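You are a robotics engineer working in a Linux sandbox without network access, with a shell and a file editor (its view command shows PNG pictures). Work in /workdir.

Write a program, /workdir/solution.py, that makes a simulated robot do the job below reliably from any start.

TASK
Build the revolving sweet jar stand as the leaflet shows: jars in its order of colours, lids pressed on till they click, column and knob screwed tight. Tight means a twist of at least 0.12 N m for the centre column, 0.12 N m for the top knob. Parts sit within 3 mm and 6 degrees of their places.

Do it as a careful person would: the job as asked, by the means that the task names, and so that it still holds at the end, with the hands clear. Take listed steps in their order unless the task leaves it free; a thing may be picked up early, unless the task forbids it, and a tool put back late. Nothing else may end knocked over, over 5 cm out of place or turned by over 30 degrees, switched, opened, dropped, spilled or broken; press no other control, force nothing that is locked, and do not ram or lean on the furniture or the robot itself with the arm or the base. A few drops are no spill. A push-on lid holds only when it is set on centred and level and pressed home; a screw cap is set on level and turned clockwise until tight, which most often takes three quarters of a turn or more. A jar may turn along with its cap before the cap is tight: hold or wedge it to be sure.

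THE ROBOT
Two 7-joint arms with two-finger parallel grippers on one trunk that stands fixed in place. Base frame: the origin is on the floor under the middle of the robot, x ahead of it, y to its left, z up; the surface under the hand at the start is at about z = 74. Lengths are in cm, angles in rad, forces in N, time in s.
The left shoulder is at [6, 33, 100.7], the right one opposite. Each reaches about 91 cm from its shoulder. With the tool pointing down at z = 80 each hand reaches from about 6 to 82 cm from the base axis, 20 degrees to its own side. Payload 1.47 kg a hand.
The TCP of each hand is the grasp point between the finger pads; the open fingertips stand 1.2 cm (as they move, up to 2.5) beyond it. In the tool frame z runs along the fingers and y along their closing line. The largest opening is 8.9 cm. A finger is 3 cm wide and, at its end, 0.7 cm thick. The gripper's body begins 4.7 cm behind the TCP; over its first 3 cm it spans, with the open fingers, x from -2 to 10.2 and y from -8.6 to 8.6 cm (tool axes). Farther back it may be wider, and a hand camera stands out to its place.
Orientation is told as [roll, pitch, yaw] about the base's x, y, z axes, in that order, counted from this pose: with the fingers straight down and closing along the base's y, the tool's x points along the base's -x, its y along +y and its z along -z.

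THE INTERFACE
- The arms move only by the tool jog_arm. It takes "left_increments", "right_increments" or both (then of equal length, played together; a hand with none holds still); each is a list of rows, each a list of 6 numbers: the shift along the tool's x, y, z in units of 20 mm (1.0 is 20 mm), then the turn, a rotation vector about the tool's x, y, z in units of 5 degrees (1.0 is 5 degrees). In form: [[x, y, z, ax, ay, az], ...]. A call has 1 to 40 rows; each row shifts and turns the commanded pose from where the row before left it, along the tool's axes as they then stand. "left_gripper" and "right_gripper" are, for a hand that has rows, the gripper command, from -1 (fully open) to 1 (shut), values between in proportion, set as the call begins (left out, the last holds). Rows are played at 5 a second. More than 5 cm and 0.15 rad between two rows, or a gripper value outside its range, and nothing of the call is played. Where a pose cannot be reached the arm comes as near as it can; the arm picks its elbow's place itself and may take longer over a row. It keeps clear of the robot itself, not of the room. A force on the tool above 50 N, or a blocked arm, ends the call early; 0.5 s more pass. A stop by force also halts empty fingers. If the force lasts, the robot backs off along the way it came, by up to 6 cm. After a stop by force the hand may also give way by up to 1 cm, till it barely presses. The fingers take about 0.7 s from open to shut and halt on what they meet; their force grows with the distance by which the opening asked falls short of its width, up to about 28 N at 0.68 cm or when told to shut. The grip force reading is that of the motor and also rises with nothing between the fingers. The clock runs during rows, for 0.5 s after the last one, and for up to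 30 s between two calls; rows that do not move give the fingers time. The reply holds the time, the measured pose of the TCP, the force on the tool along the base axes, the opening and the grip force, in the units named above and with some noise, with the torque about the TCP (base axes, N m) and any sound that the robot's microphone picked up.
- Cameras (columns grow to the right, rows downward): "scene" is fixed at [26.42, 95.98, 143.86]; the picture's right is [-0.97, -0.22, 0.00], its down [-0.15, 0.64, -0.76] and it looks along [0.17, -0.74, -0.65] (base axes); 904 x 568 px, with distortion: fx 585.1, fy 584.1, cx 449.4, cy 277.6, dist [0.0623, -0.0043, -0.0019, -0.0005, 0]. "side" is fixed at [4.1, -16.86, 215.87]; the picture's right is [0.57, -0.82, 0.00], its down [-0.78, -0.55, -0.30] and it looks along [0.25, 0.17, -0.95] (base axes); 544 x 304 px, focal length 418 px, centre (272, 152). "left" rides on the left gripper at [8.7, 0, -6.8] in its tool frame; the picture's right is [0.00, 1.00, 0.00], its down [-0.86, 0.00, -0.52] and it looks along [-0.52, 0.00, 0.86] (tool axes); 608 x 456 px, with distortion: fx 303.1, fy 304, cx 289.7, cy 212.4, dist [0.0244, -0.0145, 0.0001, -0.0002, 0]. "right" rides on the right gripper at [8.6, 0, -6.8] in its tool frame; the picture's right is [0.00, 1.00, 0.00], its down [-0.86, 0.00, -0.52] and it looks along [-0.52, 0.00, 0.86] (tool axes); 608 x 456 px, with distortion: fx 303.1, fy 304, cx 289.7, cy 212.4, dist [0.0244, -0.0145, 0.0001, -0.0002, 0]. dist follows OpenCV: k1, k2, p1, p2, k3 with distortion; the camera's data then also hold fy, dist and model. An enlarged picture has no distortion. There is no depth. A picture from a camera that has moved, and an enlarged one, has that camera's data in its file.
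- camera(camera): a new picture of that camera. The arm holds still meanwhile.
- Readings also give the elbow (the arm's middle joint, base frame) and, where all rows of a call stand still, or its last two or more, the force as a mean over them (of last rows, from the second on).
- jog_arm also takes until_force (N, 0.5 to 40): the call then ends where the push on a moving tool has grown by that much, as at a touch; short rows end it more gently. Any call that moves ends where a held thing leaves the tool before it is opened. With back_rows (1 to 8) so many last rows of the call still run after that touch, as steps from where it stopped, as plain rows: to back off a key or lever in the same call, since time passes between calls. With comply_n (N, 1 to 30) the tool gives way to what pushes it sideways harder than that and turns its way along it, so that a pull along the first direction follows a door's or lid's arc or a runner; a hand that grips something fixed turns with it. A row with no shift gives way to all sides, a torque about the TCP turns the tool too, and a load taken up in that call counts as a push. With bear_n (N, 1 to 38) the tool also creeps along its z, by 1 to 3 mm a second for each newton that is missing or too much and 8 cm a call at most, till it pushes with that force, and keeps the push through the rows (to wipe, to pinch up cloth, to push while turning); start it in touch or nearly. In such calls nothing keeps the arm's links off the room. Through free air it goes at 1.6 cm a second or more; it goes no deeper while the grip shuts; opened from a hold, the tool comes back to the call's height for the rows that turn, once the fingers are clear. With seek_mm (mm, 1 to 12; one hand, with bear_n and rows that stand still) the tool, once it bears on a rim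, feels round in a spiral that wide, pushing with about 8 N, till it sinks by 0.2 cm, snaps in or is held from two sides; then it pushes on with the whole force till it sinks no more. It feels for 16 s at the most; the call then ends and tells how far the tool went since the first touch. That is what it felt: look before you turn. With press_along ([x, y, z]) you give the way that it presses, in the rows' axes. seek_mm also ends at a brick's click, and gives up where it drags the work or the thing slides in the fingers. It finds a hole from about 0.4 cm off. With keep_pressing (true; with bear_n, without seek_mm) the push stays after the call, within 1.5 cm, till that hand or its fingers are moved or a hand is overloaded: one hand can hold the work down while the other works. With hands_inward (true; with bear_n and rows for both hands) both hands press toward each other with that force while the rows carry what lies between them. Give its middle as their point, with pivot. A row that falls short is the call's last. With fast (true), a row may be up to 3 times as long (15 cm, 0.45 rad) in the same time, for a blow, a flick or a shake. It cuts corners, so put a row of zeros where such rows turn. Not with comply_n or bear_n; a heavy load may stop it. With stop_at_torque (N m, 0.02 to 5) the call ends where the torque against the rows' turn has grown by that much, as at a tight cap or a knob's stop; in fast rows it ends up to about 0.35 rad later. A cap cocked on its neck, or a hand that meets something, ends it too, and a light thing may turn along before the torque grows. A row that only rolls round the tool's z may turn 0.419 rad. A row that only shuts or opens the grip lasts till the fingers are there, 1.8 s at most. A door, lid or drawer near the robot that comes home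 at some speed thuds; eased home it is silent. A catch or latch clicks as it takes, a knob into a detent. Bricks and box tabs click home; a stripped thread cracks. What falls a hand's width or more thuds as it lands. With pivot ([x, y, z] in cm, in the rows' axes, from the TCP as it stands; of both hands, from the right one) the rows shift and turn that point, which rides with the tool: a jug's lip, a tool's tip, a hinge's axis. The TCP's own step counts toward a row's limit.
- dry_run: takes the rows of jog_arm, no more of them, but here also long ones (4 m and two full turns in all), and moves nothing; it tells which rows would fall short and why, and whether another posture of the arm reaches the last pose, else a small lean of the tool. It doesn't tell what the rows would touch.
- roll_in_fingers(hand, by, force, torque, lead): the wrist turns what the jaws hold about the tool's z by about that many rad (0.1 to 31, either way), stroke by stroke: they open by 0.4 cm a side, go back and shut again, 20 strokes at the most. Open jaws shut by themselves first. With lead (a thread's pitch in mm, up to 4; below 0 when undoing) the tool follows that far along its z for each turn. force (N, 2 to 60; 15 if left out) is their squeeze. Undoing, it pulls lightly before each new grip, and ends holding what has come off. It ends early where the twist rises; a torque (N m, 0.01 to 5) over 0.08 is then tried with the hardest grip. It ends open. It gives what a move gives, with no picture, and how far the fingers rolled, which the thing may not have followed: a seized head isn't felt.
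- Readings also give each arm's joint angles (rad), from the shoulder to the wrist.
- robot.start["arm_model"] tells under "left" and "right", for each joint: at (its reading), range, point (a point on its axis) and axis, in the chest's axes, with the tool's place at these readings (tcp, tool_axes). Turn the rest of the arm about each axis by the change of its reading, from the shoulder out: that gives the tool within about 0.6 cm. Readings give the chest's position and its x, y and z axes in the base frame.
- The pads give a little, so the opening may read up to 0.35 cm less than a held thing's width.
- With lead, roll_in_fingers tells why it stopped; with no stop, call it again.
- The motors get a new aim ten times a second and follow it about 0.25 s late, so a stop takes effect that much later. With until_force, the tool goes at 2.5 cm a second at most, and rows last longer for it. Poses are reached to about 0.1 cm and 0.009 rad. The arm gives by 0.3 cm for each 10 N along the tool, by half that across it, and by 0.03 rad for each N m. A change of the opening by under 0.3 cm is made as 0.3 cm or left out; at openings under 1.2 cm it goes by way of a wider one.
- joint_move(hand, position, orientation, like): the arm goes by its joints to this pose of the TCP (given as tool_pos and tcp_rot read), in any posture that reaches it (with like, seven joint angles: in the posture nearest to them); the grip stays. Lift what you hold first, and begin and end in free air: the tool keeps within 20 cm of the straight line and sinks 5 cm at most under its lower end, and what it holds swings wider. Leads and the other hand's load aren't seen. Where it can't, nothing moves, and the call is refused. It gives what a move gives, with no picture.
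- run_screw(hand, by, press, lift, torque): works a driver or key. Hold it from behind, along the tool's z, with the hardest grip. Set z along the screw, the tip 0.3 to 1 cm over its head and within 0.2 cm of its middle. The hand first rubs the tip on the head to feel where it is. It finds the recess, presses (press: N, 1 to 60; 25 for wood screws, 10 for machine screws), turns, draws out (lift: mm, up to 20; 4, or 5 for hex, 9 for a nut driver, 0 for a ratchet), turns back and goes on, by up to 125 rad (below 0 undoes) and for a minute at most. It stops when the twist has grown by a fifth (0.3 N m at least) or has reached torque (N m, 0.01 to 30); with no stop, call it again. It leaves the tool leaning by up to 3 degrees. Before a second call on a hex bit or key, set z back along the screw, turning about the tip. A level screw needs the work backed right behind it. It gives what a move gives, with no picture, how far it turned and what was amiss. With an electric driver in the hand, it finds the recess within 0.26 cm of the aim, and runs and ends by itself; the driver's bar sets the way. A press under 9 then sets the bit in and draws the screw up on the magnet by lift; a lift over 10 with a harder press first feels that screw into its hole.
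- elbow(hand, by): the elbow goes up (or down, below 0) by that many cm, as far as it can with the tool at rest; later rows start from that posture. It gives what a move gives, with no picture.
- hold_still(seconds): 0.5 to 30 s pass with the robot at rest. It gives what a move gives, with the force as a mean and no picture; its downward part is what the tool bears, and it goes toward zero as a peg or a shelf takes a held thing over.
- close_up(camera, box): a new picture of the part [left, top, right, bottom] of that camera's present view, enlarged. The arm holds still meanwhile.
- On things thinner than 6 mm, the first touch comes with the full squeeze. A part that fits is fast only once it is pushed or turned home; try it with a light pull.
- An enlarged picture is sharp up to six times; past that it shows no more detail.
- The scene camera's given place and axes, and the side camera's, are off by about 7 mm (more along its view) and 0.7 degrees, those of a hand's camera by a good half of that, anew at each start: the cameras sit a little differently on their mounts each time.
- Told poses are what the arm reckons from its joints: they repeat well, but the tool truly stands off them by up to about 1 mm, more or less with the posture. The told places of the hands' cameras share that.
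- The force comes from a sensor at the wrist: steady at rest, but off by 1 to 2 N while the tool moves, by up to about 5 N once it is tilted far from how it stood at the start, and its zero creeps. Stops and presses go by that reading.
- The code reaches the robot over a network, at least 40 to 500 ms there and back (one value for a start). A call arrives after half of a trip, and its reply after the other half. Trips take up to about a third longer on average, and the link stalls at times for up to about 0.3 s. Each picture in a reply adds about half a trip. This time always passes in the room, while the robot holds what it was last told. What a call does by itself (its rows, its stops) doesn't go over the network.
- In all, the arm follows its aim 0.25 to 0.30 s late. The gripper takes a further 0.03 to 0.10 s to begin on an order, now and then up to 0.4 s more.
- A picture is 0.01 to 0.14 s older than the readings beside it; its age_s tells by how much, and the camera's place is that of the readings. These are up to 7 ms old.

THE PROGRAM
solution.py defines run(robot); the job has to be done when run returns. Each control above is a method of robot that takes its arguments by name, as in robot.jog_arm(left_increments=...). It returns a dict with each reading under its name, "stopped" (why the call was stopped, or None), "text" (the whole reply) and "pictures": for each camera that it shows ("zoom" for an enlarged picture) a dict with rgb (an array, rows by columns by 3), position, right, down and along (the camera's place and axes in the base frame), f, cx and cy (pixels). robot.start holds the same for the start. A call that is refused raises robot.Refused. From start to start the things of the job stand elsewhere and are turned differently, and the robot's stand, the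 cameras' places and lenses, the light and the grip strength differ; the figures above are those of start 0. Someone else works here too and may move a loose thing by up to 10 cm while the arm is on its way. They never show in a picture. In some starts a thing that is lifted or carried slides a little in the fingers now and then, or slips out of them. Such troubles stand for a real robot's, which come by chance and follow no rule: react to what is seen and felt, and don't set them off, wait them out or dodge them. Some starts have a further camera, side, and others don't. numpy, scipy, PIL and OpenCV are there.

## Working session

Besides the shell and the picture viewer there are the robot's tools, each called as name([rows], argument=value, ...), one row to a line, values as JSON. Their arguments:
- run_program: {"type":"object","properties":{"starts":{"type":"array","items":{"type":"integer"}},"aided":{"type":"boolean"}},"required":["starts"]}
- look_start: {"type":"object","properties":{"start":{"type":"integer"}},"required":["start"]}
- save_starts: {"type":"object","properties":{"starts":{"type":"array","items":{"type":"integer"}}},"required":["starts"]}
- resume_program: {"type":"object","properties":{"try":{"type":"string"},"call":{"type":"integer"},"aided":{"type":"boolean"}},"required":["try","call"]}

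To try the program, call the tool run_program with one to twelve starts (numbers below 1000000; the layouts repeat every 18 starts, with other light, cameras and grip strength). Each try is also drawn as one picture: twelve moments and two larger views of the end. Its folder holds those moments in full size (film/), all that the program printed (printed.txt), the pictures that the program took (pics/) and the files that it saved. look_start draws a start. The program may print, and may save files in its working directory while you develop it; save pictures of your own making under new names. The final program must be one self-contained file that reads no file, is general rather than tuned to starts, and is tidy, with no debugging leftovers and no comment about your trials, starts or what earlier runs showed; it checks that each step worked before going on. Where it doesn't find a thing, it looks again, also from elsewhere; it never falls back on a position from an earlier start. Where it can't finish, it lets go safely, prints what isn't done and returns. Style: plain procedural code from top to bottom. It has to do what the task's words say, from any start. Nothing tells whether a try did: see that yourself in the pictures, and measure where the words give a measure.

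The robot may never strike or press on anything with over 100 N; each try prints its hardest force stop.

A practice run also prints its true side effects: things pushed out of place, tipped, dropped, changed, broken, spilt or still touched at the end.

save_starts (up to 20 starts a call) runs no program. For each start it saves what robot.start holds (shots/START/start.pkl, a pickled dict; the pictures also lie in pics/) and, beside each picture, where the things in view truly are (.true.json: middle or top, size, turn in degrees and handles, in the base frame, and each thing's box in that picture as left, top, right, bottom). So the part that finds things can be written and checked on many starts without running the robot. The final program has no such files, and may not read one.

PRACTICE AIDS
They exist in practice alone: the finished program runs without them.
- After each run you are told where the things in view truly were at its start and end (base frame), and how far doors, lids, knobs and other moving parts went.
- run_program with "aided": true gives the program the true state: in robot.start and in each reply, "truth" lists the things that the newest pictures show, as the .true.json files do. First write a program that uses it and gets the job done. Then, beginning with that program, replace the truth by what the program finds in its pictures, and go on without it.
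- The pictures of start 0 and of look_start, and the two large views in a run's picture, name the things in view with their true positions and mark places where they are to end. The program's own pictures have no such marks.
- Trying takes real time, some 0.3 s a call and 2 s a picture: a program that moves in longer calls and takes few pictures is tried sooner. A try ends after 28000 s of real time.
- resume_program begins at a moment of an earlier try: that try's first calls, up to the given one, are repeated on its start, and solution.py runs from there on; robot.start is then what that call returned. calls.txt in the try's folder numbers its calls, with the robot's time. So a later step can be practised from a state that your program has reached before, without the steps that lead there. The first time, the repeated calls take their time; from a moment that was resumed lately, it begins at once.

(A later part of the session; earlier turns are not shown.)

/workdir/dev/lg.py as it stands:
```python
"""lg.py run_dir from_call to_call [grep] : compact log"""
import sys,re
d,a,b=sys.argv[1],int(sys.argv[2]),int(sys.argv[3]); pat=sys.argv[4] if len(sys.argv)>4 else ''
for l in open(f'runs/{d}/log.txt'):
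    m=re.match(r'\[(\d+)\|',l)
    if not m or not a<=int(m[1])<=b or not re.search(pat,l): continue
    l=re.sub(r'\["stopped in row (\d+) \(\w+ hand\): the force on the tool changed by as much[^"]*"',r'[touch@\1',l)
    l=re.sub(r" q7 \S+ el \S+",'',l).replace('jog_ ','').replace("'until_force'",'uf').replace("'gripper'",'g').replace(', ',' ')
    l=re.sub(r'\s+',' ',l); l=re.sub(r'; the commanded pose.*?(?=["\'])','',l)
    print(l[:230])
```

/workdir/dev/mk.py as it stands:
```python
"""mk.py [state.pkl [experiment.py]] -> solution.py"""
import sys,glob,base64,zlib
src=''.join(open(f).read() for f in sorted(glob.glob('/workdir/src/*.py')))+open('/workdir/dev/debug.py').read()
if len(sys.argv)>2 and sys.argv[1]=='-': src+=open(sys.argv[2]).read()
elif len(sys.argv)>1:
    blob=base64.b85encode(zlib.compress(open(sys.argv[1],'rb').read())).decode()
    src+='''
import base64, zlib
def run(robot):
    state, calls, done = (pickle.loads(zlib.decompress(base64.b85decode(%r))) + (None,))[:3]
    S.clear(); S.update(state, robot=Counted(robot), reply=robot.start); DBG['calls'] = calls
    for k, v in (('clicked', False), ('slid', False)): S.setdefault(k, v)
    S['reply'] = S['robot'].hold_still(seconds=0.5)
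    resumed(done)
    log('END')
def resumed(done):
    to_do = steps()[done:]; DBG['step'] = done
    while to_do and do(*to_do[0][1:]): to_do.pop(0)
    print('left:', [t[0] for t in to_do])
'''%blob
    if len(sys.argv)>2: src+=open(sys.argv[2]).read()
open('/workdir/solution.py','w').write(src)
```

run_program(starts=[0,1,2,3,4,5,6,7,8,9], aided=true)

```text
start 0: the program ran to its end; ended at 585 s after 319 calls; force stops 0; side effects: none; picture: runs/030_start0/film.png
truly, at the start (base frame, cm): jar stand foot middle [46.5, 16.5, 77.8], turned -102.0 degrees; thrust bearing middle [66.9, 23.0, 74.5], turned -74.0 degrees; large jar carrier middle [47.5, 39.1, 75.5], turned -96.0 degrees; red sweet jar middle [50.2, 61.9, 77.1], turned 146.0 degrees; yellow sweet jar middle [42.4, -10.6, 77.1], turned -84.0 degrees; green sweet jar middle [41.3, 55.4, 77.1], turned 166.0 degrees; purple sweet jar middle [30.4, -32.6, 77.1], turned 35.0 degrees; thrust bearing middle [44.5, 2.7, 74.5], turned 79.0 degrees; small jar carrier middle [56.5, -10.9, 75.5], turned 96.0 degrees; orange sweet jar middle [30.7, 37.8, 77.1], turned -112.0 degrees; blue sweet jar middle [53.7, -29.5, 77.1], turned -105.0 degrees; white sweet jar middle [30.1, -12.9, 77.1], turned -152.0 degrees; centre column middle [58.3, 21.0, 80.3], turned -90.0 degrees; top knob middle [60.6, 13.3, 75.3], turned -28.0 degrees; jar lid middle [66.2, 32.1, 75.3], turned -67.0 degrees; jar lid middle [32.5, 21.7, 75.3], turned 115.0 degrees
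truly, at the end (base frame, cm): jar stand foot middle [46.5, 16.5, 77.8], turned -102.0 degrees; thrust bearing middle [66.9, 23.0, 74.5], turned -74.0 degrees; large jar carrier middle [52.1, 42.0, 75.5], turned -113.0 degrees; red sweet jar middle [50.2, 61.9, 77.1], turned 146.0 degrees; yellow sweet jar middle [42.4, -10.6, 77.1], turned -84.0 degrees; green sweet jar middle [41.3, 55.4, 77.1], turned 166.0 degrees; purple sweet jar middle [30.4, -32.6, 77.1], turned 35.0 degrees; thrust bearing middle [46.4, 16.5, 76.9], turned 89.0 degrees; small jar carrier middle [56.5, -10.9, 75.5], turned 96.0 degrees; orange sweet jar middle [30.7, 37.8, 77.1], turned -112.0 degrees; blue sweet jar middle [53.7, -29.5, 77.1], turned -105.0 degrees; white sweet jar middle [30.2, -11.7, 77.1], turned -157.0 degrees; centre column middle [58.3, 21.0, 80.3], turned -90.0 degrees; top knob middle [62.2, 6.0, 75.7], turned 121.0 degrees; jar lid middle [66.2, 32.1, 75.3], turned -67.0 degrees; jar lid middle [32.5, 21.7, 75.3], turned 115.0 degrees
Trouble: dropped on purpose
Trouble: the bearing 1 slipped out of the fingers
Trouble: the bearing 1 was not where the fingers went
Trouble: the bearing 1 was not where the fingers went
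Trouble: the bearing 1 was not where the fingers went
Trouble: dropped on purpose
Trouble: the stand was not found
Trouble: the large carrier can't be brought to its place
Trouble: the large carrier can't be brought to its place
Trouble: the large carrier can't be brought to its place
Trouble: the large carrier can't be brought to its place
Not done: the large carrier, the column, the red jar, the yellow jar, the green jar, the purple jar, setting on the lid of the red jar, pressing the lid of the red jar, setting on the lid of the yellow jar, pressing the lid of the yellow jar, setting on the lid of the green jar, pressing the lid of the green jar, setting on the lid of the purple jar, pressing the lid of the purple jar, the upper bearing, the small carrier, the knob, the orange jar, the blue jar, the white jar, setting on the lid of the orange jar, pressing the lid of the orange jar, setting on the lid of the blue jar, pressing the lid of the blue jar, setting on the lid of the white jar, pressing the lid of the white jar

start 1: the program ran to its end; ended at 1236 s after 640 calls; force stops 3, the hardest at 73 N; side effects: none; picture: runs/030_start1/film.png
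truly, at the start (base frame, cm): jar stand foot middle [40.1, 21.6, 77.8], turned -93.0 degrees; thrust bearing middle [64.7, 35.5, 74.5], turned 47.0 degrees; large jar carrier middle [43.8, 46.4, 75.5], turned -89.0 degrees; red sweet jar middle [26.0, 75.2, 77.1], turned 38.0 degrees; yellow sweet jar middle [28.0, -5.1, 77.1], turned -88.0 degrees; green sweet jar middle [28.1, 49.2, 77.1], turned -69.0 degrees; purple sweet jar middle [44.7, -17.0, 77.1], turned 156.0 degrees; thrust bearing middle [55.7, -13.2, 74.5], turned 59.0 degrees; small jar carrier middle [46.2, -0.5, 75.5], turned -86.0 degrees; orange sweet jar middle [36.8, 61.8, 77.1], turned -47.0 degrees; blue sweet jar middle [31.1, -21.4, 77.1], turned -91.0 degrees; white sweet jar middle [45.0, -26.9, 77.1], turned 75.0 degrees; centre column middle [55.1, 21.0, 75.6], turned 74.0 degrees; top knob middle [61.4, -5.5, 75.3], turned 26.0 degrees; jar lid middle [65.1, 63.3, 75.3], turned 121.0 degrees; jar lid middle [26.4, 39.6, 75.3], turned 20.0 degrees
truly, at the end (base frame, cm): jar stand foot middle [40.1, 21.6, 77.8], turned -94.0 degrees; thrust bearing middle [40.2, 21.7, 76.9], turned 42.0 degrees; large jar carrier middle [40.1, 21.6, 79.0], turned -76.0 degrees; red sweet jar middle [34.8, 24.5, 80.9], turned -155.0 degrees; yellow sweet jar middle [37.1, 16.3, 80.7], turned -45.0 degrees; green sweet jar middle [36.2, 15.8, 86.8], turned 177.0 degrees; purple sweet jar middle [60.6, 28.2, 77.1], turned 57.0 degrees; thrust bearing middle [55.7, -13.2, 74.5], turned 59.0 degrees; small jar carrier middle [46.2, -0.5, 75.5], turned -86.0 degrees; orange sweet jar middle [36.8, 61.8, 77.1], turned -47.0 degrees; blue sweet jar middle [31.1, -21.4, 77.1], turned -91.0 degrees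; white sweet jar middle [45.0, -26.9, 77.1], turned 75.0 degrees; centre column middle [40.1, 21.6, 86.9], turned -106.0 degrees; top knob middle [61.4, -5.5, 75.3], turned 26.0 degrees; jar lid middle [65.1, 63.3, 75.3], turned 121.0 degrees; jar lid middle [26.4, 39.6, 75.3], turned 20.0 degrees
Trouble: dropped on purpose
Trouble: dropped on purpose
Trouble: dropped on purpose
Trouble: the green jar was not where the fingers went
Trouble: the green jar does not go into its place
Trouble: dropped on purpose
Trouble: the purple jar was not where the fingers went
Trouble: the left arm was stopped on its way
Trouble: there is no free place for the purple jar
Trouble: the left arm was stopped on its way
Trouble: the left arm was stopped on its way
Not done: the purple jar, setting on the lid of the red jar, pressing the lid of the red jar, setting on the lid of the yellow jar, pressing the lid of the yellow jar, setting on the lid of the green jar, pressing the lid of the green jar, setting on the lid of the purple jar, pressing the lid of the purple jar, the upper bearing, the small carrier, the knob, the orange jar, the blue jar, the white jar, setting on the lid of the orange jar, pressing the lid of the orange jar, setting on the lid of the blue jar, pressing the lid of the blue jar, setting on the lid of the white jar, pressing the lid of the white jar

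start 2: the program ran to its end; ended at 1102 s after 546 calls; force stops 0; side effects: none; picture: runs/030_start2/film.png
truly, at the start (base frame, cm): jar stand foot middle [56.0, 21.6, 77.8], turned -91.0 degrees; thrust bearing middle [63.6, 59.1, 74.5], turned 68.0 degrees; large jar carrier middle [60.0, 45.0, 75.5], turned -89.0 degrees; red sweet jar middle [55.3, 62.9, 77.1], turned -13.0 degrees; yellow sweet jar middle [40.8, -2.9, 77.1], turned -91.0 degrees; green sweet jar middle [45.2, 51.2, 77.1], turned -175.0 degrees; purple sweet jar middle [43.3, -20.4, 77.1], turned 42.0 degrees; thrust bearing middle [77.8, 40.1, 74.5], turned 34.0 degrees; small jar carrier middle [65.1, -5.8, 75.5], turned -56.0 degrees; orange sweet jar middle [52.8, 76.0, 77.1], turned -64.0 degrees; blue sweet jar middle [44.0, -11.1, 77.1], turned 72.0 degrees; white sweet jar middle [71.3, -26.6, 77.1], turned 142.0 degrees; centre column middle [70.6, 14.6, 75.6], turned -136.0 degrees; top knob middle [48.6, -2.3, 75.3], turned 30.0 degrees; jar lid middle [43.2, 64.5, 75.3], turned 27.0 degrees; jar lid middle [41.0, 35.5, 75.3], turned -116.0 degrees
truly, at the end (base frame, cm): jar stand foot middle [56.0, 21.6, 77.8], turned -91.0 degrees; thrust bearing middle [63.6, 59.1, 74.5], turned 68.0 degrees; large jar carrier middle [56.0, 21.5, 78.9], turned -92.0 degrees; red sweet jar middle [60.4, 25.7, 80.9], turned 45.0 degrees; yellow sweet jar middle [51.9, 25.9, 80.9], turned 113.0 degrees; green sweet jar middle [51.5, 17.3, 80.9], turned 23.0 degrees; purple sweet jar middle [60.2, 17.0, 80.9], turned -177.0 degrees; thrust bearing middle [56.0, 21.6, 76.9], turned 77.0 degrees; small jar carrier middle [65.1, -5.8, 75.5], turned -56.0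 degrees; orange sweet jar middle [52.8, 76.0, 77.1], turned -64.0 degrees; blue sweet jar middle [44.0, -11.1, 77.1], turned 72.0 degrees; white sweet jar middle [71.3, -26.6, 77.1], turned 142.0 degrees; centre column middle [56.0, 21.6, 86.9], turned 91.0 degrees; top knob middle [48.6, -2.3, 75.3], turned 30.0 degrees; jar lid middle [43.2, 64.5, 75.3], turned 27.0 degrees; jar lid middle [41.0, 35.5, 75.3], turned -116.0 degrees
Trouble: dropped on purpose
Trouble: the yellow jar was not where the fingers went
Trouble: the yellow jar was not where the fingers went
Trouble: dropped on purpose
Trouble: dropped on purpose
Trouble: dropped on purpose
Trouble: dropped on purpose
Trouble: no hand can get at the lid 2
Trouble: no hand can get at the lid 2
Trouble: no hand can get at the lid 2
Trouble: no hand can get at the lid 2
Trouble: no hand can get at the lid 2
Not done: setting on the lid of the yellow jar, pressing the lid of the yellow jar, setting on the lid of the green jar, pressing the lid of the green jar, setting on the lid of the purple jar, pressing the lid of the purple jar, the upper bearing, the small carrier, the knob, the orange jar, the blue jar, the white jar, setting on the lid of the orange jar, pressing the lid of the orange jar, setting on the lid of the blue jar, pressing the lid of the blue jar, setting on the lid of the white jar, pressing the lid of the white jar

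start 3: the program ran to its end; ended at 1305 s after 470 calls; force stops 1, the hardest at 50 N; side effects: none; picture: runs/030_start3/film.png
truly, at the start (base frame, cm): jar stand foot middle [47.9, 17.0, 77.8], turned -92.0 degrees; thrust bearing middle [71.0, 39.3, 74.5], turned 33.0 degrees; large jar carrier middle [49.2, 40.0, 75.5], turned -90.0 degrees; red sweet jar middle [55.2, 58.2, 77.1], turned 35.0 degrees; yellow sweet jar middle [35.8, -0.6, 77.1], turned -92.0 degrees; green sweet jar middle [43.1, 60.2, 77.1], turned 17.0 degrees; purple sweet jar middle [38.0, -21.2, 77.1], turned 96.0 degrees; thrust bearing middle [66.5, 3.9, 74.5], turned 127.0 degrees; small jar carrier middle [49.6, -0.9, 75.5], turned -88.0 degrees; orange sweet jar middle [34.7, 47.3, 77.1], turned -16.0 degrees; blue sweet jar middle [45.4, -17.6, 77.1], turned -81.0 degrees; white sweet jar middle [47.1, -26.3, 77.1], turned 139.0 degrees; centre column middle [66.8, 29.9, 75.6], turned -149.0 degrees; top knob middle [66.9, 19.0, 75.3], turned -11.0 degrees; jar lid middle [77.6, 48.4, 75.3], turned 106.0 degrees; jar lid middle [34.8, 32.7, 75.3], turned 120.0 degrees
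truly, at the end (base frame, cm): jar stand foot middle [47.9, 17.0, 77.8], turned -93.0 degrees; thrust bearing middle [71.1, 39.1, 74.5], turned 33.0 degrees; large jar carrier middle [47.9, 17.0, 78.9], turned -64.0 degrees; red sweet jar middle [50.0, 22.7, 80.9], turned 139.0 degrees; yellow sweet jar middle [42.0, 19.0, 80.8], turned 51.0 degrees; green sweet jar middle [45.9, 11.2, 80.9], turned -37.0 degrees; purple sweet jar middle [34.9, 7.9, 76.6], turned 10.0 degrees; thrust bearing middle [47.9, 16.9, 76.9], turned 151.0 degrees; small jar carrier middle [49.6, -0.9, 75.5], turned -88.0 degrees; orange sweet jar middle [34.7, 47.3, 77.1], turned -16.0 degrees; blue sweet jar middle [45.4, -17.6, 77.1], turned -81.0 degrees; white sweet jar middle [47.1, -26.3, 77.1], turned 139.0 degrees; centre column middle [47.9, 17.0, 86.9], turned 141.0 degrees; top knob middle [66.9, 19.0, 75.3], turned -11.0 degrees; jar lid middle [77.6, 48.4, 75.3], turned 106.0 degrees; jar lid middle [34.8, 32.7, 75.3], turned 120.0 degrees
Trouble: dropped on purpose
Trouble: dropped on purpose
Trouble: the left arm was stopped on its way
Trouble: dropped on purpose
Trouble: the stand was not found
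Trouble: the stand was not found
Trouble: the stand was not found
Trouble: the stand was not found
Trouble: the stand was not found
Not done: setting on the lid of the red jar, pressing the lid of the red jar, setting on the lid of the yellow jar, pressing the lid of the yellow jar, setting on the lid of the green jar, pressing the lid of the green jar, setting on the lid of the purple jar, pressing the lid of the purple jar, the upper bearing, the small carrier, the knob, the orange jar, the blue jar, the white jar, setting on the lid of the orange jar, pressing the lid of the orange jar, setting on the lid of the blue jar, pressing the lid of the blue jar, setting on the lid of the white jar, pressing the lid of the white jar

start 4: the program ran to its end; ended at 731 s after 333 calls; force stops 0; side effects: none; picture: runs/030_start4/film.png
truly, at the start (base frame, cm): jar stand foot middle [41.1, 25.2, 77.8], turned -56.0 degrees; thrust bearing middle [53.1, 64.5, 74.5], turned -168.0 degrees; large jar carrier middle [43.3, 48.5, 75.5], turned -90.0 degrees; red sweet jar middle [46.3, 63.0, 77.1], turned 28.0 degrees; yellow sweet jar middle [23.9, 10.4, 77.1], turned 28.0 degrees; green sweet jar middle [25.4, 59.0, 77.1], turned -87.0 degrees; purple sweet jar middle [27.5, -15.6, 77.1], turned -33.0 degrees; thrust bearing middle [57.2, 13.8, 74.5], turned 39.0 degrees; small jar carrier middle [41.1, 0.5, 75.5], turned -89.0 degrees; orange sweet jar middle [27.4, 50.5, 77.1], turned -94.0 degrees; blue sweet jar middle [62.1, -5.0, 77.1], turned 57.0 degrees; white sweet jar middle [39.7, -22.5, 77.1], turned 99.0 degrees; centre column middle [59.5, 43.5, 75.6], turned -48.0 degrees; top knob middle [25.9, 30.6, 75.3], turned -59.0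 degrees; jar lid middle [64.8, 55.6, 75.3], turned 9.0 degrees; jar lid middle [35.5, 67.6, 75.3], turned 94.0 degrees
truly, at the end (base frame, cm): jar stand foot middle [41.0, 25.2, 77.8], turned -56.0 degrees; thrust bearing middle [53.1, 64.5, 74.5], turned -168.0 degrees; large jar carrier middle [41.0, 25.3, 78.9], turned -95.0 degrees; red sweet jar middle [45.7, 29.2, 80.9], turned 59.0 degrees; yellow sweet jar middle [37.1, 29.9, 80.9], turned 108.0 degrees; green sweet jar middle [36.4, 21.2, 80.9], turned 75.0 degrees; purple sweet jar middle [44.9, 20.7, 80.9], turned -57.0 degrees; thrust bearing middle [41.0, 25.2, 76.9], turned 38.0 degrees; small jar carrier middle [41.1, 0.5, 75.5], turned -89.0 degrees; orange sweet jar middle [27.4, 50.5, 77.1], turned -94.0 degrees; blue sweet jar middle [62.1, -5.0, 77.1], turned 57.0 degrees; white sweet jar middle [39.7, -22.5, 77.1], turned 99.0 degrees; centre column middle [41.0, 25.2, 86.9], turned 100.0 degrees; top knob middle [25.9, 30.6, 75.3], turned -59.0 degrees; jar lid middle [64.8, 55.6, 75.3], turned 9.0 degrees; jar lid middle [35.5, 67.6, 75.3], turned 94.0 degrees
Trouble: the red jar slipped out of the fingers
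Trouble: dropped on purpose
Trouble: no hand can get at the purple jar
Trouble: no hand can get at the purple jar
Trouble: no hand can get at the purple jar
Trouble: the purple jar was not where the fingers went
Trouble: no hand can get at the purple jar
Not done: the purple jar, setting on the lid of the red jar, pressing the lid of the red jar, setting on the lid of the yellow jar, pressing the lid of the yellow jar, setting on the lid of the green jar, pressing the lid of the green jar, setting on the lid of the purple jar, pressing the lid of the purple jar, the upper bearing, the small carrier, the knob, the orange jar, the blue jar, the white jar, setting on the lid of the orange jar, pressing the lid of the orange jar, setting on the lid of the blue jar, pressing the lid of the blue jar, setting on the lid of the white jar, pressing the lid of the white jar

start 5: the program ran to its end; ended at 682 s after 404 calls; force stops 0; side effects: cj jar red is still touched; picture: runs/030_start5/film.png
truly, at the start (base frame, cm): jar stand foot middle [54.8, 28.7, 77.8], turned -105.0 degrees; thrust bearing middle [71.8, 37.5, 74.5], turned -162.0 degrees; large jar carrier middle [58.3, 48.5, 75.5], turned -90.0 degrees; red sweet jar middle [79.1, 55.0, 77.1], turned 24.0 degrees; yellow sweet jar middle [54.8, -27.6, 77.1], turned 168.0 degrees; green sweet jar middle [49.3, 73.4, 77.1], turned 2.0 degrees; purple sweet jar middle [48.1, 5.6, 77.1], turned 104.0 degrees; thrust bearing middle [67.9, -12.4, 74.5], turned -166.0 degrees; small jar carrier middle [64.3, 1.7, 75.5], turned -108.0 degrees; orange sweet jar middle [40.0, 46.3, 77.1], turned -35.0 degrees; blue sweet jar middle [41.2, -12.6, 77.1], turned 85.0 degrees; white sweet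 jar middle [45.0, -21.6, 77.1], turned 172.0 degrees; centre column middle [71.3, 23.9, 75.6], turned 108.0 degrees; top knob middle [71.3, 46.8, 75.3], turned -5.0 degrees; jar lid middle [42.2, 68.8, 75.3], turned -166.0 degrees; jar lid middle [37.5, 38.0, 75.3], turned -20.0 degrees
truly, at the end (base frame, cm): jar stand foot middle [54.8, 28.7, 77.8], turned -105.0 degrees; thrust bearing middle [54.8, 28.7, 76.9], turned -162.0 degrees; large jar carrier middle [54.8, 28.7, 78.9], turned -89.0 degrees; red sweet jar middle [48.6, 54.6, 81.7], turned -164.0 degrees; yellow sweet jar middle [54.8, -27.6, 77.1], turned 168.0 degrees; green sweet jar middle [49.3, 73.4, 77.1], turned 2.0 degrees; purple sweet jar middle [48.1, 5.6, 77.1], turned 104.0 degrees; thrust bearing middle [67.9, -12.4, 74.5], turned -166.0 degrees; small jar carrier middle [64.3, 1.7, 75.5], turned -108.0 degrees; orange sweet jar middle [40.0, 46.3, 77.1], turned -35.0 degrees; blue sweet jar middle [41.2, -12.6, 77.1], turned 85.0 degrees; white sweet jar middle [45.0, -21.6, 77.1], turned 172.0 degrees; centre column middle [54.8, 28.7, 86.9], turned -40.0 degrees; top knob middle [71.3, 46.8, 75.3], turned -5.0 degrees; jar lid middle [42.2, 68.8, 75.3], turned -166.0 degrees; jar lid middle [37.5, 38.0, 75.3], turned -20.0 degrees
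Trouble: the red jar slipped out of the fingers
Trouble: there is no free place for the red jar
Trouble: there is no free place for the red jar
Trouble: there is no free place for the red jar
Trouble: there is no free place for the red jar
Trouble: there is no free place for the red jar
Trouble: there is no free place for the red jar
Trouble: there is no free place for the red jar
Trouble: there is no free place for the red jar
Trouble: there is no free place for the red jar
Trouble: there is no free place for the red jar
Trouble: there is no free place for the red jar
Not done: the red jar, the yellow jar, the green jar, the purple jar, setting on the lid of the red jar, pressing the lid of the red jar, setting on the lid of the yellow jar, pressing the lid of the yellow jar, setting on the lid of the green jar, pressing the lid of the green jar, setting on the lid of the purple jar, pressing the lid of the purple jar, the upper bearing, the small carrier, the knob, the orange jar, the blue jar, the white jar, setting on the lid of the orange jar, pressing the lid of the orange jar, setting on the lid of the blue jar, pressing the lid of the blue jar, setting on the lid of the white jar, pressing the lid of the white jar

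start 6: the program ran to its end; ended at 1320 s after 548 calls; force stops 0; side effects: none; picture: runs/030_start6/film.png
truly, at the start (base frame, cm): jar stand foot middle [41.3, 18.5, 77.8], turned 90.0 degrees; thrust bearing middle [45.6, 4.9, 74.5], turned -39.0 degrees; large jar carrier middle [42.4, 37.2, 75.5], turned -91.0 degrees; red sweet jar middle [47.2, 62.0, 77.1], turned 19.0 degrees; yellow sweet jar middle [25.8, -6.5, 77.1], turned -139.0 degrees; green sweet jar middle [35.4, 56.4, 77.1], turned 77.0 degrees; purple sweet jar middle [39.6, -32.9, 77.1], turned -31.0 degrees; thrust bearing middle [53.9, 11.7, 74.5], turned -175.0 degrees; small jar carrier middle [43.9, -11.4, 75.5], turned -2.0 degrees; orange sweet jar middle [26.5, 37.9, 77.1], turned -147.0 degrees; blue sweet jar middle [28.8, -16.2, 77.1], turned -33.0 degrees; white sweet jar middle [53.4, -31.6, 77.1], turned 93.0 degrees; centre column middle [56.9, 21.1, 75.6], turned 169.0 degrees; top knob middle [62.5, 34.1, 75.3], turned -28.0 degrees; jar lid middle [30.5, 66.6, 75.3], turned 178.0 degrees; jar lid middle [27.1, 26.7, 75.3], turned 141.0 degrees
truly, at the end (base frame, cm): jar stand foot middle [41.3, 18.4, 77.8], turned 89.0 degrees; thrust bearing middle [41.3, 18.4, 76.9], turned -39.0 degrees; large jar carrier middle [41.3, 18.5, 78.9], turned -94.0 degrees; red sweet jar middle [46.0, 22.5, 80.9], turned 29.0 degrees; yellow sweet jar middle [37.4, 23.1, 80.9], turned 80.0 degrees; green sweet jar middle [36.7, 14.5, 80.9], turned -63.0 degrees; purple sweet jar middle [45.4, 13.8, 80.9], turned -93.0 degrees; thrust bearing middle [50.1, 56.1, 74.5], turned -173.0 degrees; small jar carrier middle [43.9, -11.4, 75.5], turned -2.0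 degrees; orange sweet jar middle [26.5, 37.9, 77.1], turned -147.0 degrees; blue sweet jar middle [28.8, -16.2, 77.1], turned -33.0 degrees; white sweet jar middle [53.4, -31.6, 77.1], turned 93.0 degrees; centre column middle [41.3, 18.4, 86.9], turned 3.0 degrees; top knob middle [62.5, 34.1, 75.3], turned -28.0 degrees; jar lid middle [30.5, 66.6, 75.3], turned 178.0 degrees; jar lid middle [37.4, 23.1, 84.5], turned 86.0 degrees
Trouble: dropped on purpose
Trouble: dropped on purpose
Trouble: the lid 7 could not be made out
Trouble: no hand can get at the lid 7
Trouble: no hand can get at the lid 7
Trouble: no hand can get at the lid 7
Trouble: no hand can get at the lid 7
Not done: setting on the lid of the purple jar, pressing the lid of the purple jar, the upper bearing, the small carrier, the knob, the orange jar, the blue jar, the white jar, setting on the lid of the orange jar, pressing the lid of the orange jar, setting on the lid of the blue jar, pressing the lid of the blue jar, setting on the lid of the white jar, pressing the lid of the white jar

start 7: the program ran to its end; ended at 998 s after 428 calls; force stops 0; side effects: none; picture: runs/030_start7/film.png
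truly, at the start (base frame, cm): jar stand foot middle [41.8, 12.3, 77.8], turned -68.0 degrees; thrust bearing middle [55.1, 31.4, 74.5], turned 101.0 degrees; large jar carrier middle [41.1, 36.1, 75.5], turned -94.0 degrees; red sweet jar middle [35.6, 59.9, 77.1], turned 137.0 degrees; yellow sweet jar middle [24.5, -7.0, 77.1], turned -62.0 degrees; green sweet jar middle [57.8, 44.4, 77.1], turned -173.0 degrees; purple sweet jar middle [26.6, -23.2, 77.1], turned 162.0 degrees; thrust bearing middle [26.1, 9.5, 74.5], turned 103.0 degrees; small jar carrier middle [41.7, -14.8, 75.5], turned 87.0 degrees; orange sweet jar middle [26.0, 41.2, 77.1], turned 1.0 degrees; blue sweet jar middle [56.9, -27.9, 77.1], turned 154.0 degrees; white sweet jar middle [37.4, -30.6, 77.1], turned -60.0 degrees; centre column middle [60.8, 19.8, 75.6], turned 3.0 degrees; top knob middle [58.2, -14.0, 75.3], turned -114.0 degrees; jar lid middle [44.0, 56.0, 75.3], turned -105.0 degrees; jar lid middle [23.3, 26.4, 75.3], turned -101.0 degrees
truly, at the end (base frame, cm): jar stand foot middle [41.8, 12.3, 77.8], turned -69.0 degrees; thrust bearing middle [41.7, 12.4, 88.5], turned -128.0 degrees; large jar carrier middle [41.7, 12.4, 78.9], turned -92.0 degrees; red sweet jar middle [46.1, 16.5, 80.9], turned 149.0 degrees; yellow sweet jar middle [37.6, 16.8, 80.9], turned 42.0 degrees; green sweet jar middle [37.3, 8.2, 80.9], turned 49.0 degrees; purple sweet jar middle [45.9, 8.0, 80.9], turned -143.0 degrees; thrust bearing middle [41.8, 12.3, 76.9], turned 95.0 degrees; small jar carrier middle [46.6, -1.5, 80.4], turned 53.0 degrees; orange sweet jar middle [26.0, 41.2, 77.1], turned 1.0 degrees; blue sweet jar middle [56.9, -27.9, 77.1], turned 154.0 degrees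; white sweet jar middle [37.4, -30.6, 77.1], turned -60.0 degrees; centre column middle [41.8, 12.3, 86.9], turned 81.0 degrees; top knob middle [58.2, -14.0, 75.3], turned -114.0 degrees; jar lid middle [44.0, 56.0, 75.3], turned -105.0 degrees; jar lid middle [45.9, 8.0, 84.5], turned -140.0 degrees
Trouble: the bearing 2 was not where the fingers went
Trouble: dropped on purpose
Trouble: dropped on purpose
Trouble: no hand can get at the small carrier
Trouble: no hand can get at the small carrier
Trouble: no hand can get at the small carrier
Trouble: no hand can get at the small carrier
Trouble: no hand can get at the small carrier
Not done: the small carrier, the knob, the orange jar, the blue jar, the white jar, setting on the lid of the orange jar, pressing the lid of the orange jar, setting on the lid of the blue jar, pressing the lid of the blue jar, setting on the lid of the white jar, pressing the lid of the white jar

start 8: the program ran to its end; ended at 1457 s after 607 calls; force stops 0; side effects: none; picture: runs/030_start8/film.png
truly, at the start (base frame, cm): jar stand foot middle [45.4, 22.5, 77.8], turned -53.0 degrees; thrust bearing middle [70.4, 14.2, 74.5], turned -55.0 degrees; large jar carrier middle [47.7, 51.9, 75.5], turned -98.0 degrees; red sweet jar middle [31.3, 72.5, 77.1], turned 156.0 degrees; yellow sweet jar middle [33.1, 1.9, 77.1], turned 106.0 degrees; green sweet jar middle [31.3, 58.9, 77.1], turned 157.0 degrees; purple sweet jar middle [62.3, 0.9, 77.1], turned 121.0 degrees; thrust bearing middle [64.2, 15.1, 74.5], turned 48.0 degrees; small jar carrier middle [47.6, -4.7, 75.5], turned 90.0 degrees; orange sweet jar middle [30.3, 48.0, 77.1], turned -107.0 degrees; blue sweet jar middle [34.5, -9.5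, 77.1], turned -9.0 degrees; white sweet jar middle [40.3, -19.5, 77.1], turned 169.0 degrees; centre column middle [67.0, 28.4, 75.6], turned 92.0 degrees; top knob middle [61.5, 28.3, 75.3], turned 93.0 degrees; jar lid middle [39.4, 68.7, 75.3], turned 77.0 degrees; jar lid middle [32.6, 38.8, 75.3], turned -83.0 degrees
truly, at the end (base frame, cm): jar stand foot middle [45.4, 22.5, 77.8], turned -53.0 degrees; thrust bearing middle [45.4, 22.5, 88.5], turned -43.0 degrees; large jar carrier middle [45.4, 22.5, 79.0], turned -95.0 degrees; red sweet jar middle [50.0, 26.5, 80.8], turned 70.0 degrees; yellow sweet jar middle [41.5, 27.3, 80.7], turned 134.0 degrees; green sweet jar middle [36.4, 0.8, 76.6], turned 66.0 degrees; purple sweet jar middle [53.8, -2.5, 76.6], turned 115.0 degrees; thrust bearing middle [45.4, 22.4, 76.9], turned 39.0 degrees; small jar carrier middle [45.4, 22.5, 90.5], turned 36.0 degrees; orange sweet jar middle [47.7, 26.7, 91.9], turned 12.0 degrees; blue sweet jar middle [34.5, -9.5, 77.1], turned -9.0 degrees; white sweet jar middle [40.3, -19.5, 77.1], turned 169.0 degrees; centre column middle [45.4, 22.5, 86.9], turned -96.0 degrees; top knob middle [45.4, 22.5, 93.9], turned 166.0 degrees; jar lid middle [39.4, 68.7, 75.3], turned 77.0 degrees; jar lid middle [50.5, -4.0, 76.6], turned -65.0 degrees
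Trouble: the bearing 1 slipped out of the fingers
Trouble: dropped on purpose
Trouble: no hand can get at the orange jar
Trouble: no hand can get at the orange jar
Trouble: no hand can get at the orange jar
Trouble: the orange jar was not where the fingers went
Trouble: no hand can get at the orange jar
Not done: the orange jar, the blue jar, the white jar, setting on the lid of the orange jar, pressing the lid of the orange jar, setting on the lid of the blue jar, pressing the lid of the blue jar, setting on the lid of the white jar, pressing the lid of the white jar

start 9: the program ran to its end; ended at 1016 s after 538 calls; force stops 0; side effects: none; picture: runs/030_start9/film.png
truly, at the start (base frame, cm): jar stand foot middle [44.6, 24.7, 77.8], turned -97.0 degrees; thrust bearing middle [60.4, 60.2, 74.5], turned 58.0 degrees; large jar carrier middle [47.0, 53.3, 75.5], turned -93.0 degrees; red sweet jar middle [35.5, 73.2, 77.1], turned -92.0 degrees; yellow sweet jar middle [29.8, 2.7, 77.1], turned -83.0 degrees; green sweet jar middle [30.8, 59.0, 77.1], turned 71.0 degrees; purple sweet jar middle [34.7, -21.6, 77.1], turned -38.0 degrees; thrust bearing middle [66.3, 13.9, 74.5], turned -37.0 degrees; small jar carrier middle [48.3, 1.5, 75.5], turned -90.0 degrees; orange sweet jar middle [28.6, 49.3, 77.1], turned 40.0 degrees; blue sweet jar middle [30.4, -7.3, 77.1], turned -22.0 degrees; white sweet jar middle [48.1, -18.5, 77.1], turned 127.0 degrees; centre column middle [65.6, 8.0, 75.6], turned 51.0 degrees; top knob middle [58.3, 25.1, 75.3], turned -1.0 degrees; jar lid middle [43.9, 70.7, 75.3], turned -160.0 degrees; jar lid middle [35.9, 37.5, 75.3], turned -56.0 degrees
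truly, at the end (base frame, cm): jar stand foot middle [44.6, 24.7, 77.8], turned -97.0 degrees; thrust bearing middle [60.4, 60.2, 74.5], turned 58.0 degrees; large jar carrier middle [44.6, 24.7, 79.0], turned -93.0 degrees; red sweet jar middle [35.5, 73.2, 77.1], turned -92.0 degrees; yellow sweet jar middle [29.8, 2.7, 77.1], turned -83.0 degrees; green sweet jar middle [30.8, 59.0, 77.1], turned 71.0 degrees; purple sweet jar middle [34.7, -21.6, 77.1], turned -38.0 degrees; thrust bearing middle [44.5, 24.7, 76.9], turned -38.0 degrees; small jar carrier middle [48.3, 1.5, 75.5], turned -90.0 degrees; orange sweet jar middle [28.6, 49.3, 77.1], turned 40.0 degrees; blue sweet jar middle [30.4, -7.3, 77.1], turned -22.0 degrees; white sweet jar middle [48.1, -18.5, 77.1], turned 127.0 degrees; centre column middle [55.1, 33.6, 77.2], turned -25.0 degrees; top knob middle [64.1, 25.9, 75.7], turned -1.0 degrees; jar lid middle [43.9, 70.7, 75.3], turned -160.0 degrees; jar lid middle [35.9, 37.5, 75.3], turned -56.0 degrees
Trouble: dropped on purpose
Trouble: the column could not be made out
Trouble: the column could not be made out
Trouble: the column could not be made out
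Trouble: the column could not be made out
Trouble: the column was not where the fingers went
Not done: the column, the red jar, the yellow jar, the green jar, the purple jar, setting on the lid of the red jar, pressing the lid of the red jar, setting on the lid of the yellow jar, pressing the lid of the yellow jar, setting on the lid of the green jar, pressing the lid of the green jar, setting on the lid of the purple jar, pressing the lid of the purple jar, the upper bearing, the small carrier, the knob, the orange jar, the blue jar, the white jar, setting on the lid of the orange jar, pressing the lid of the orange jar, setting on the lid of the blue jar, pressing the lid of the blue jar, setting on the lid of the white jar, pressing the lid of the white jar
```

```bash
cd /workdir
n=$(grep -m1 "TROUBLE" runs/030_start5/log.txt | grep -o "^\[[0-9]*" | tr -d '['); python3 dev/lg.py 030_start5 $((n-6)) $((n+32)) | cut -c1-200
```

```text
[115|293s] l 1 [60.11 52.03 84.84] [-0.002 0.002 3.136] F [-0.1 0.0 0.0] gap 6.75 
[116|297s] l 13 {uf: 5} [60.09 52.03 78.91] [-0.002 0.002 3.136] F [0.1 0.0 0.2] gap 6.75 
[117|298s] l 1 {g: 1.0} [60.08 52.03 78.92] [-0.002 0.002 3.138] F [0.0 0.0 0.3] gap 5.15 
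[118|298s] fit f024_c118_jar o [59.98 52.03 74. ] d [-0.1 -0.01 -0.01] axis [ 0.02 -0. 1. ] yaw -60.1 score 0.65 ERR [ 0.04 -0.18 0. ] tilt 0 yaw -36.0 
[119|300s] l 3 [60.04 52.03 81.99] [-0.002 0.002 3.138] F [0.1 -0.1 0.1] gap 5.2 
[121|305s] l 18 [59.21 32.88 86.0] [0.002 0.0 -2.976] F [0.1 -0.2 -1.4] gap 3.92 
[121|305s] LOSE red jar [59.21 32.87 81.09] None since lift 4.7 
[121|305s] TROUBLE Trouble('the red jar slipped out of the fingers') 
[123|309s] l 15 {g: -1.0} [59.58 36.9 100.95] [0.004 0.0 -1.642] F [0.0 0.1 0.4] gap 8.88 
[124|309s] fit f025_c124_jar o [39.9 46.11 74.01] d [-0.19 -0.16 0. ] axis [0. 0. 1.] yaw 0.0 score 0.71 ERR [-0.1 -0.19 0.01] tilt 0 yaw -35.0 
[124|309s] fit f026_c124_knob o [71.57 48.5 75.39] d [ 0.16 -0.1 0. ] axis [-0.19 -0.98 0. ] yaw -100.7 score 0.46 ERR [-0.05 -0.02 0.09] tilt 90 yaw -5.0 
[124|309s] fit f027_c124_lid o [66.56 63.17 74.01] d [0. 0. 0.] axis [0. 0. 1.] yaw 0.0 score 0.00 ERR? 
[124|309s] SPOTTED MISSING ['red jar' 'lid 6'] 
[126|316s] l 27 {g: -1.0} [59.39 28.88 100.98] [0.002 0.0 1.639] F [0.1 -0.2 0.0] gap 8.88 
[127|316s] fit f028_c127_smallcarrier o [64.52 1.59 74.01] d [0. 0. 0.] axis [0. 0. 1.] yaw 41.7 score 0.00 ERR [ 0.22 -0.11 0.01] tilt 0 yaw -108.0 
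[127|316s] fit f029_c127_jar o [48.22 5.74 74.01] d [0. 0. 0.] axis [0. 0. 1.] yaw 0.0 score 0.00 ERR [0.12 0.14 0.01] tilt 0 yaw 104.0 
[127|316s] fit f030_c127_lid o [43.69 14.77 74.01] d [ 0.14 -0.27 0. ] axis [0. 0. 1.] yaw 0.0 score 0.92 ERR? 
[127|316s] fit f031_c127_lid o [68.8 17.08 74.01] d [-0.17 0.05 0. ] axis [0. 0. 1.] yaw 0.0 score 0.86 ERR? 
[127|316s] SPOTTED MISSING ['small carrier' 'red jar' 'purple jar'] 
[129|323s] l 27 {g: -1.0} [48.06 45.07 108.14] [-0.005 0.0 -1.574] F [0.2 0.0 -0.1] gap 8.88 
[130|323s] fit f032_c130_lid o [66.56 63.17 74.01] d [0. 0. 0.] axis [0. 0. 1.] yaw 0.0 score 0.00 ERR? 
[130|323s] fit f033_c130_jar o [49.62 73.33 74.01] d [0. 0. 0.] axis [0. 0. 1.] yaw 0.0 score 0.00 ERR [ 0.32 -0.07 0.01] tilt 0 yaw 2.0 
[130|323s] fit f034_c130_jar o [40.09 46.24 74.01] d [ 0. -0.03 0. ] axis [0. 0. 1.] yaw 0.0 score 0.55 ERR [ 0.09 -0.06 0.01] tilt 0 yaw -35.0 
[130|323s] fit f035_c130_lid o [42.24 68.72 74.01] d [0. 0. 0.] axis [0. 0. 1.] yaw 0.0 score 0.00 ERR [ 0.04 -0.08 0.01] tilt 0 yaw -166.0 
[130|323s] fit f036_c130_lid o [37.54 37.97 74.01] d [-0.01 -0.06 0. ] axis [0. 0. 1.] yaw 0.0 score 0.82 ERR [ 0.04 -0.03 0.01] tilt 0 yaw -20.0 
[130|323s] SPOTTED MISSING ['red jar' 'green jar' 'lid 1' 'lid 6'] 
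[132|327s] l 10 {g: -1.0} [55.65 33.46 110.21] [0.005 -0.003 -1.731] F [0.3 0.1 -0.1] gap 8.88 
[135|332s] l 7 {g: -1.0} [59.62 37.91 110.18] [0.005 -0.004 -1.643] F [-0.3 0.1 -0.1] gap 8.88 
[136|332s] ONSTAND red jar True [4.1 5.83 3.91] [ 0.07 -0.2 0.98] score 0.81 hits 184 ERR [-0.06 0.66 0.25] tilt 3 yaw -25.0 
[138|338s] l 13 {g: -0.53} [59.01 33.66 89.22] [-0.003 0.004 -1.571] F [0.3 -0.2 0.3] gap 6.75 
[139|338s] fit f037_c139_jar o [58.88 34.51 77.69] d [ 0.05 0.15 -0.22] axis [ 0.08 -0.18 0.98] yaw -50.2 score 0.43 ERR [0.02 0.86 0.03] tilt 3 yaw -25.0 
[139|338s] GRIP red jar left [1.57 0. 0. ] False 0.0 cost 2.20 
[140|339s] l 1 [59.16 33.82 88.86] [0.005 0.0 -1.571] F [0.3 0.0 0.2] gap 6.75 
[141|342s] l 13 {uf: 5} [59.15 33.84 82.25] [0.004 0.0 -1.571] F [-0.2 -0.1 0.0] gap 6.75 
[142|344s] l 1 {g: 1.0} [59.15 33.83 82.28] [0.004 -0.002 -1.571] F [0.0 0.0 -0.2] gap 5.2 
[143|344s] fit f038_c143_jar o [59. 34.44 78.19] d [-0.17 -0.08 0.49] axis [-0. -0.17 0.99] yaw -50.5 score 0.39 ERR [-0.21 0.82 0.54] tilt 3 yaw -25.0 
[143|344s] fit f039_c143_jar o [58.89 34.29 78.04] d [-0.11 -0.14 -0.14] axis [-0. -0.15 0.99] yaw -50.6 score 0.40 ERR [-0.32 0.74 0.41] tilt 3 yaw -25.0 
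[144|346s] l 3 [59.14 33.81 85.31] [0.004 -0.002 -1.571] F [0.0 0.3 -1.3] gap 5.2 
[146|350s] l 14 [58.04 50.12 81.71] [0.002 -0.182 -1.573] F [0.0 -0.2 -1.2] gap 5.12 
[147|350s] fit f040_c147_jar o [57.68 50.27 77.79] d [-0.36 0.3 0.72] axis [-0. -0.01 1. ] yaw -51.0 score 0.26 ERR [-0.22 1.23 1.09] tilt 12 yaw -26.0 
[147|350s] fit f041_c147_jar o [57.98 48.95 77.87] d [-0.07 -1.02 0.79] axis [-0. 0.28 0.96] yaw -49.9 score 0.34 ERR [0.08 0.82 1.04] tilt 12 yaw -26.0 
[147|350s] fit f042_c147_jar o [57.95 48.84 77.7 ] d [-0.03 -0.11 -0.16] axis [-0. 0.27 0.96] yaw -50.0 score 0.39 ERR [0.05 0.67 0.89] tilt 12 yaw -26.0 
[147|350s] LOAD red jar slid(tool) [-0.38 -0.09 -0.45] rot [ 0. -0.27 -0. ] before ERR [0.14 0.97 0.37] tilt 12 yaw -26.0 after ERR [0.05 0.67 0.89] tilt 12 yaw -26.0 
[148|352s] l 2 [58.06 50.21 81.65] [-0.009 0.082 -1.569] F [0.2 0.2 -1.4] gap 5.12 
[149|354s] l 14 {uf: 4} [58.16 50.16 79.34] [0.005 0.089 -1.576] F [0.1 -0.1 0.0] gap 5.12 [touch@7] 
[150|355s] l 2 [58.07 50.12 83.35] [0.005 0.089 -1.576] F [0.4 0.0 -1.3] gap 5.12 
[152|358s] l 8 [52.18 52.15 81.3] [0.0 0.094 -1.831] F [0.3 0.1 -1.4] gap 5.12 
[153|358s] fit f043_c153_jar o [52.14 51.99 76.9 ] d [ 0.08 -0.06 -0.19] axis [-0.01 -0.03 1. ] yaw -65.8 score 0.33 ERR [0.21 0.3 0.9 ] tilt 3 yaw -41.0 
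[153|358s] fit f044_c153_jar o [51.86 50.98 76.97] d [-0.2 -1.06 -0.13] axis [0.09 0.34 0.94] yaw -64.0 score 0.48 ERR [0.24 0.42 0.78] tilt 3 yaw -41.0 
[153|358s] fit f045_c153_jar o [51.8 50.89 76.62] d [-0.06 -0.09 -0.36] axis [0.1 0.36 0.93] yaw -63.8 score 0.43 ERR [0.2 0.4 0.39] tilt 3 yaw -41.0 
[153|358s] LOAD red jar slid(tool) [-0.09 0.05 0.7 ] rot [ 0. -0.38 -0. ] before ERR [0.15 0.43 1.1 ] tilt 3 yaw -41.0 after ERR [0.2 0.4 0.39] tilt 3 yaw -41.0 
```

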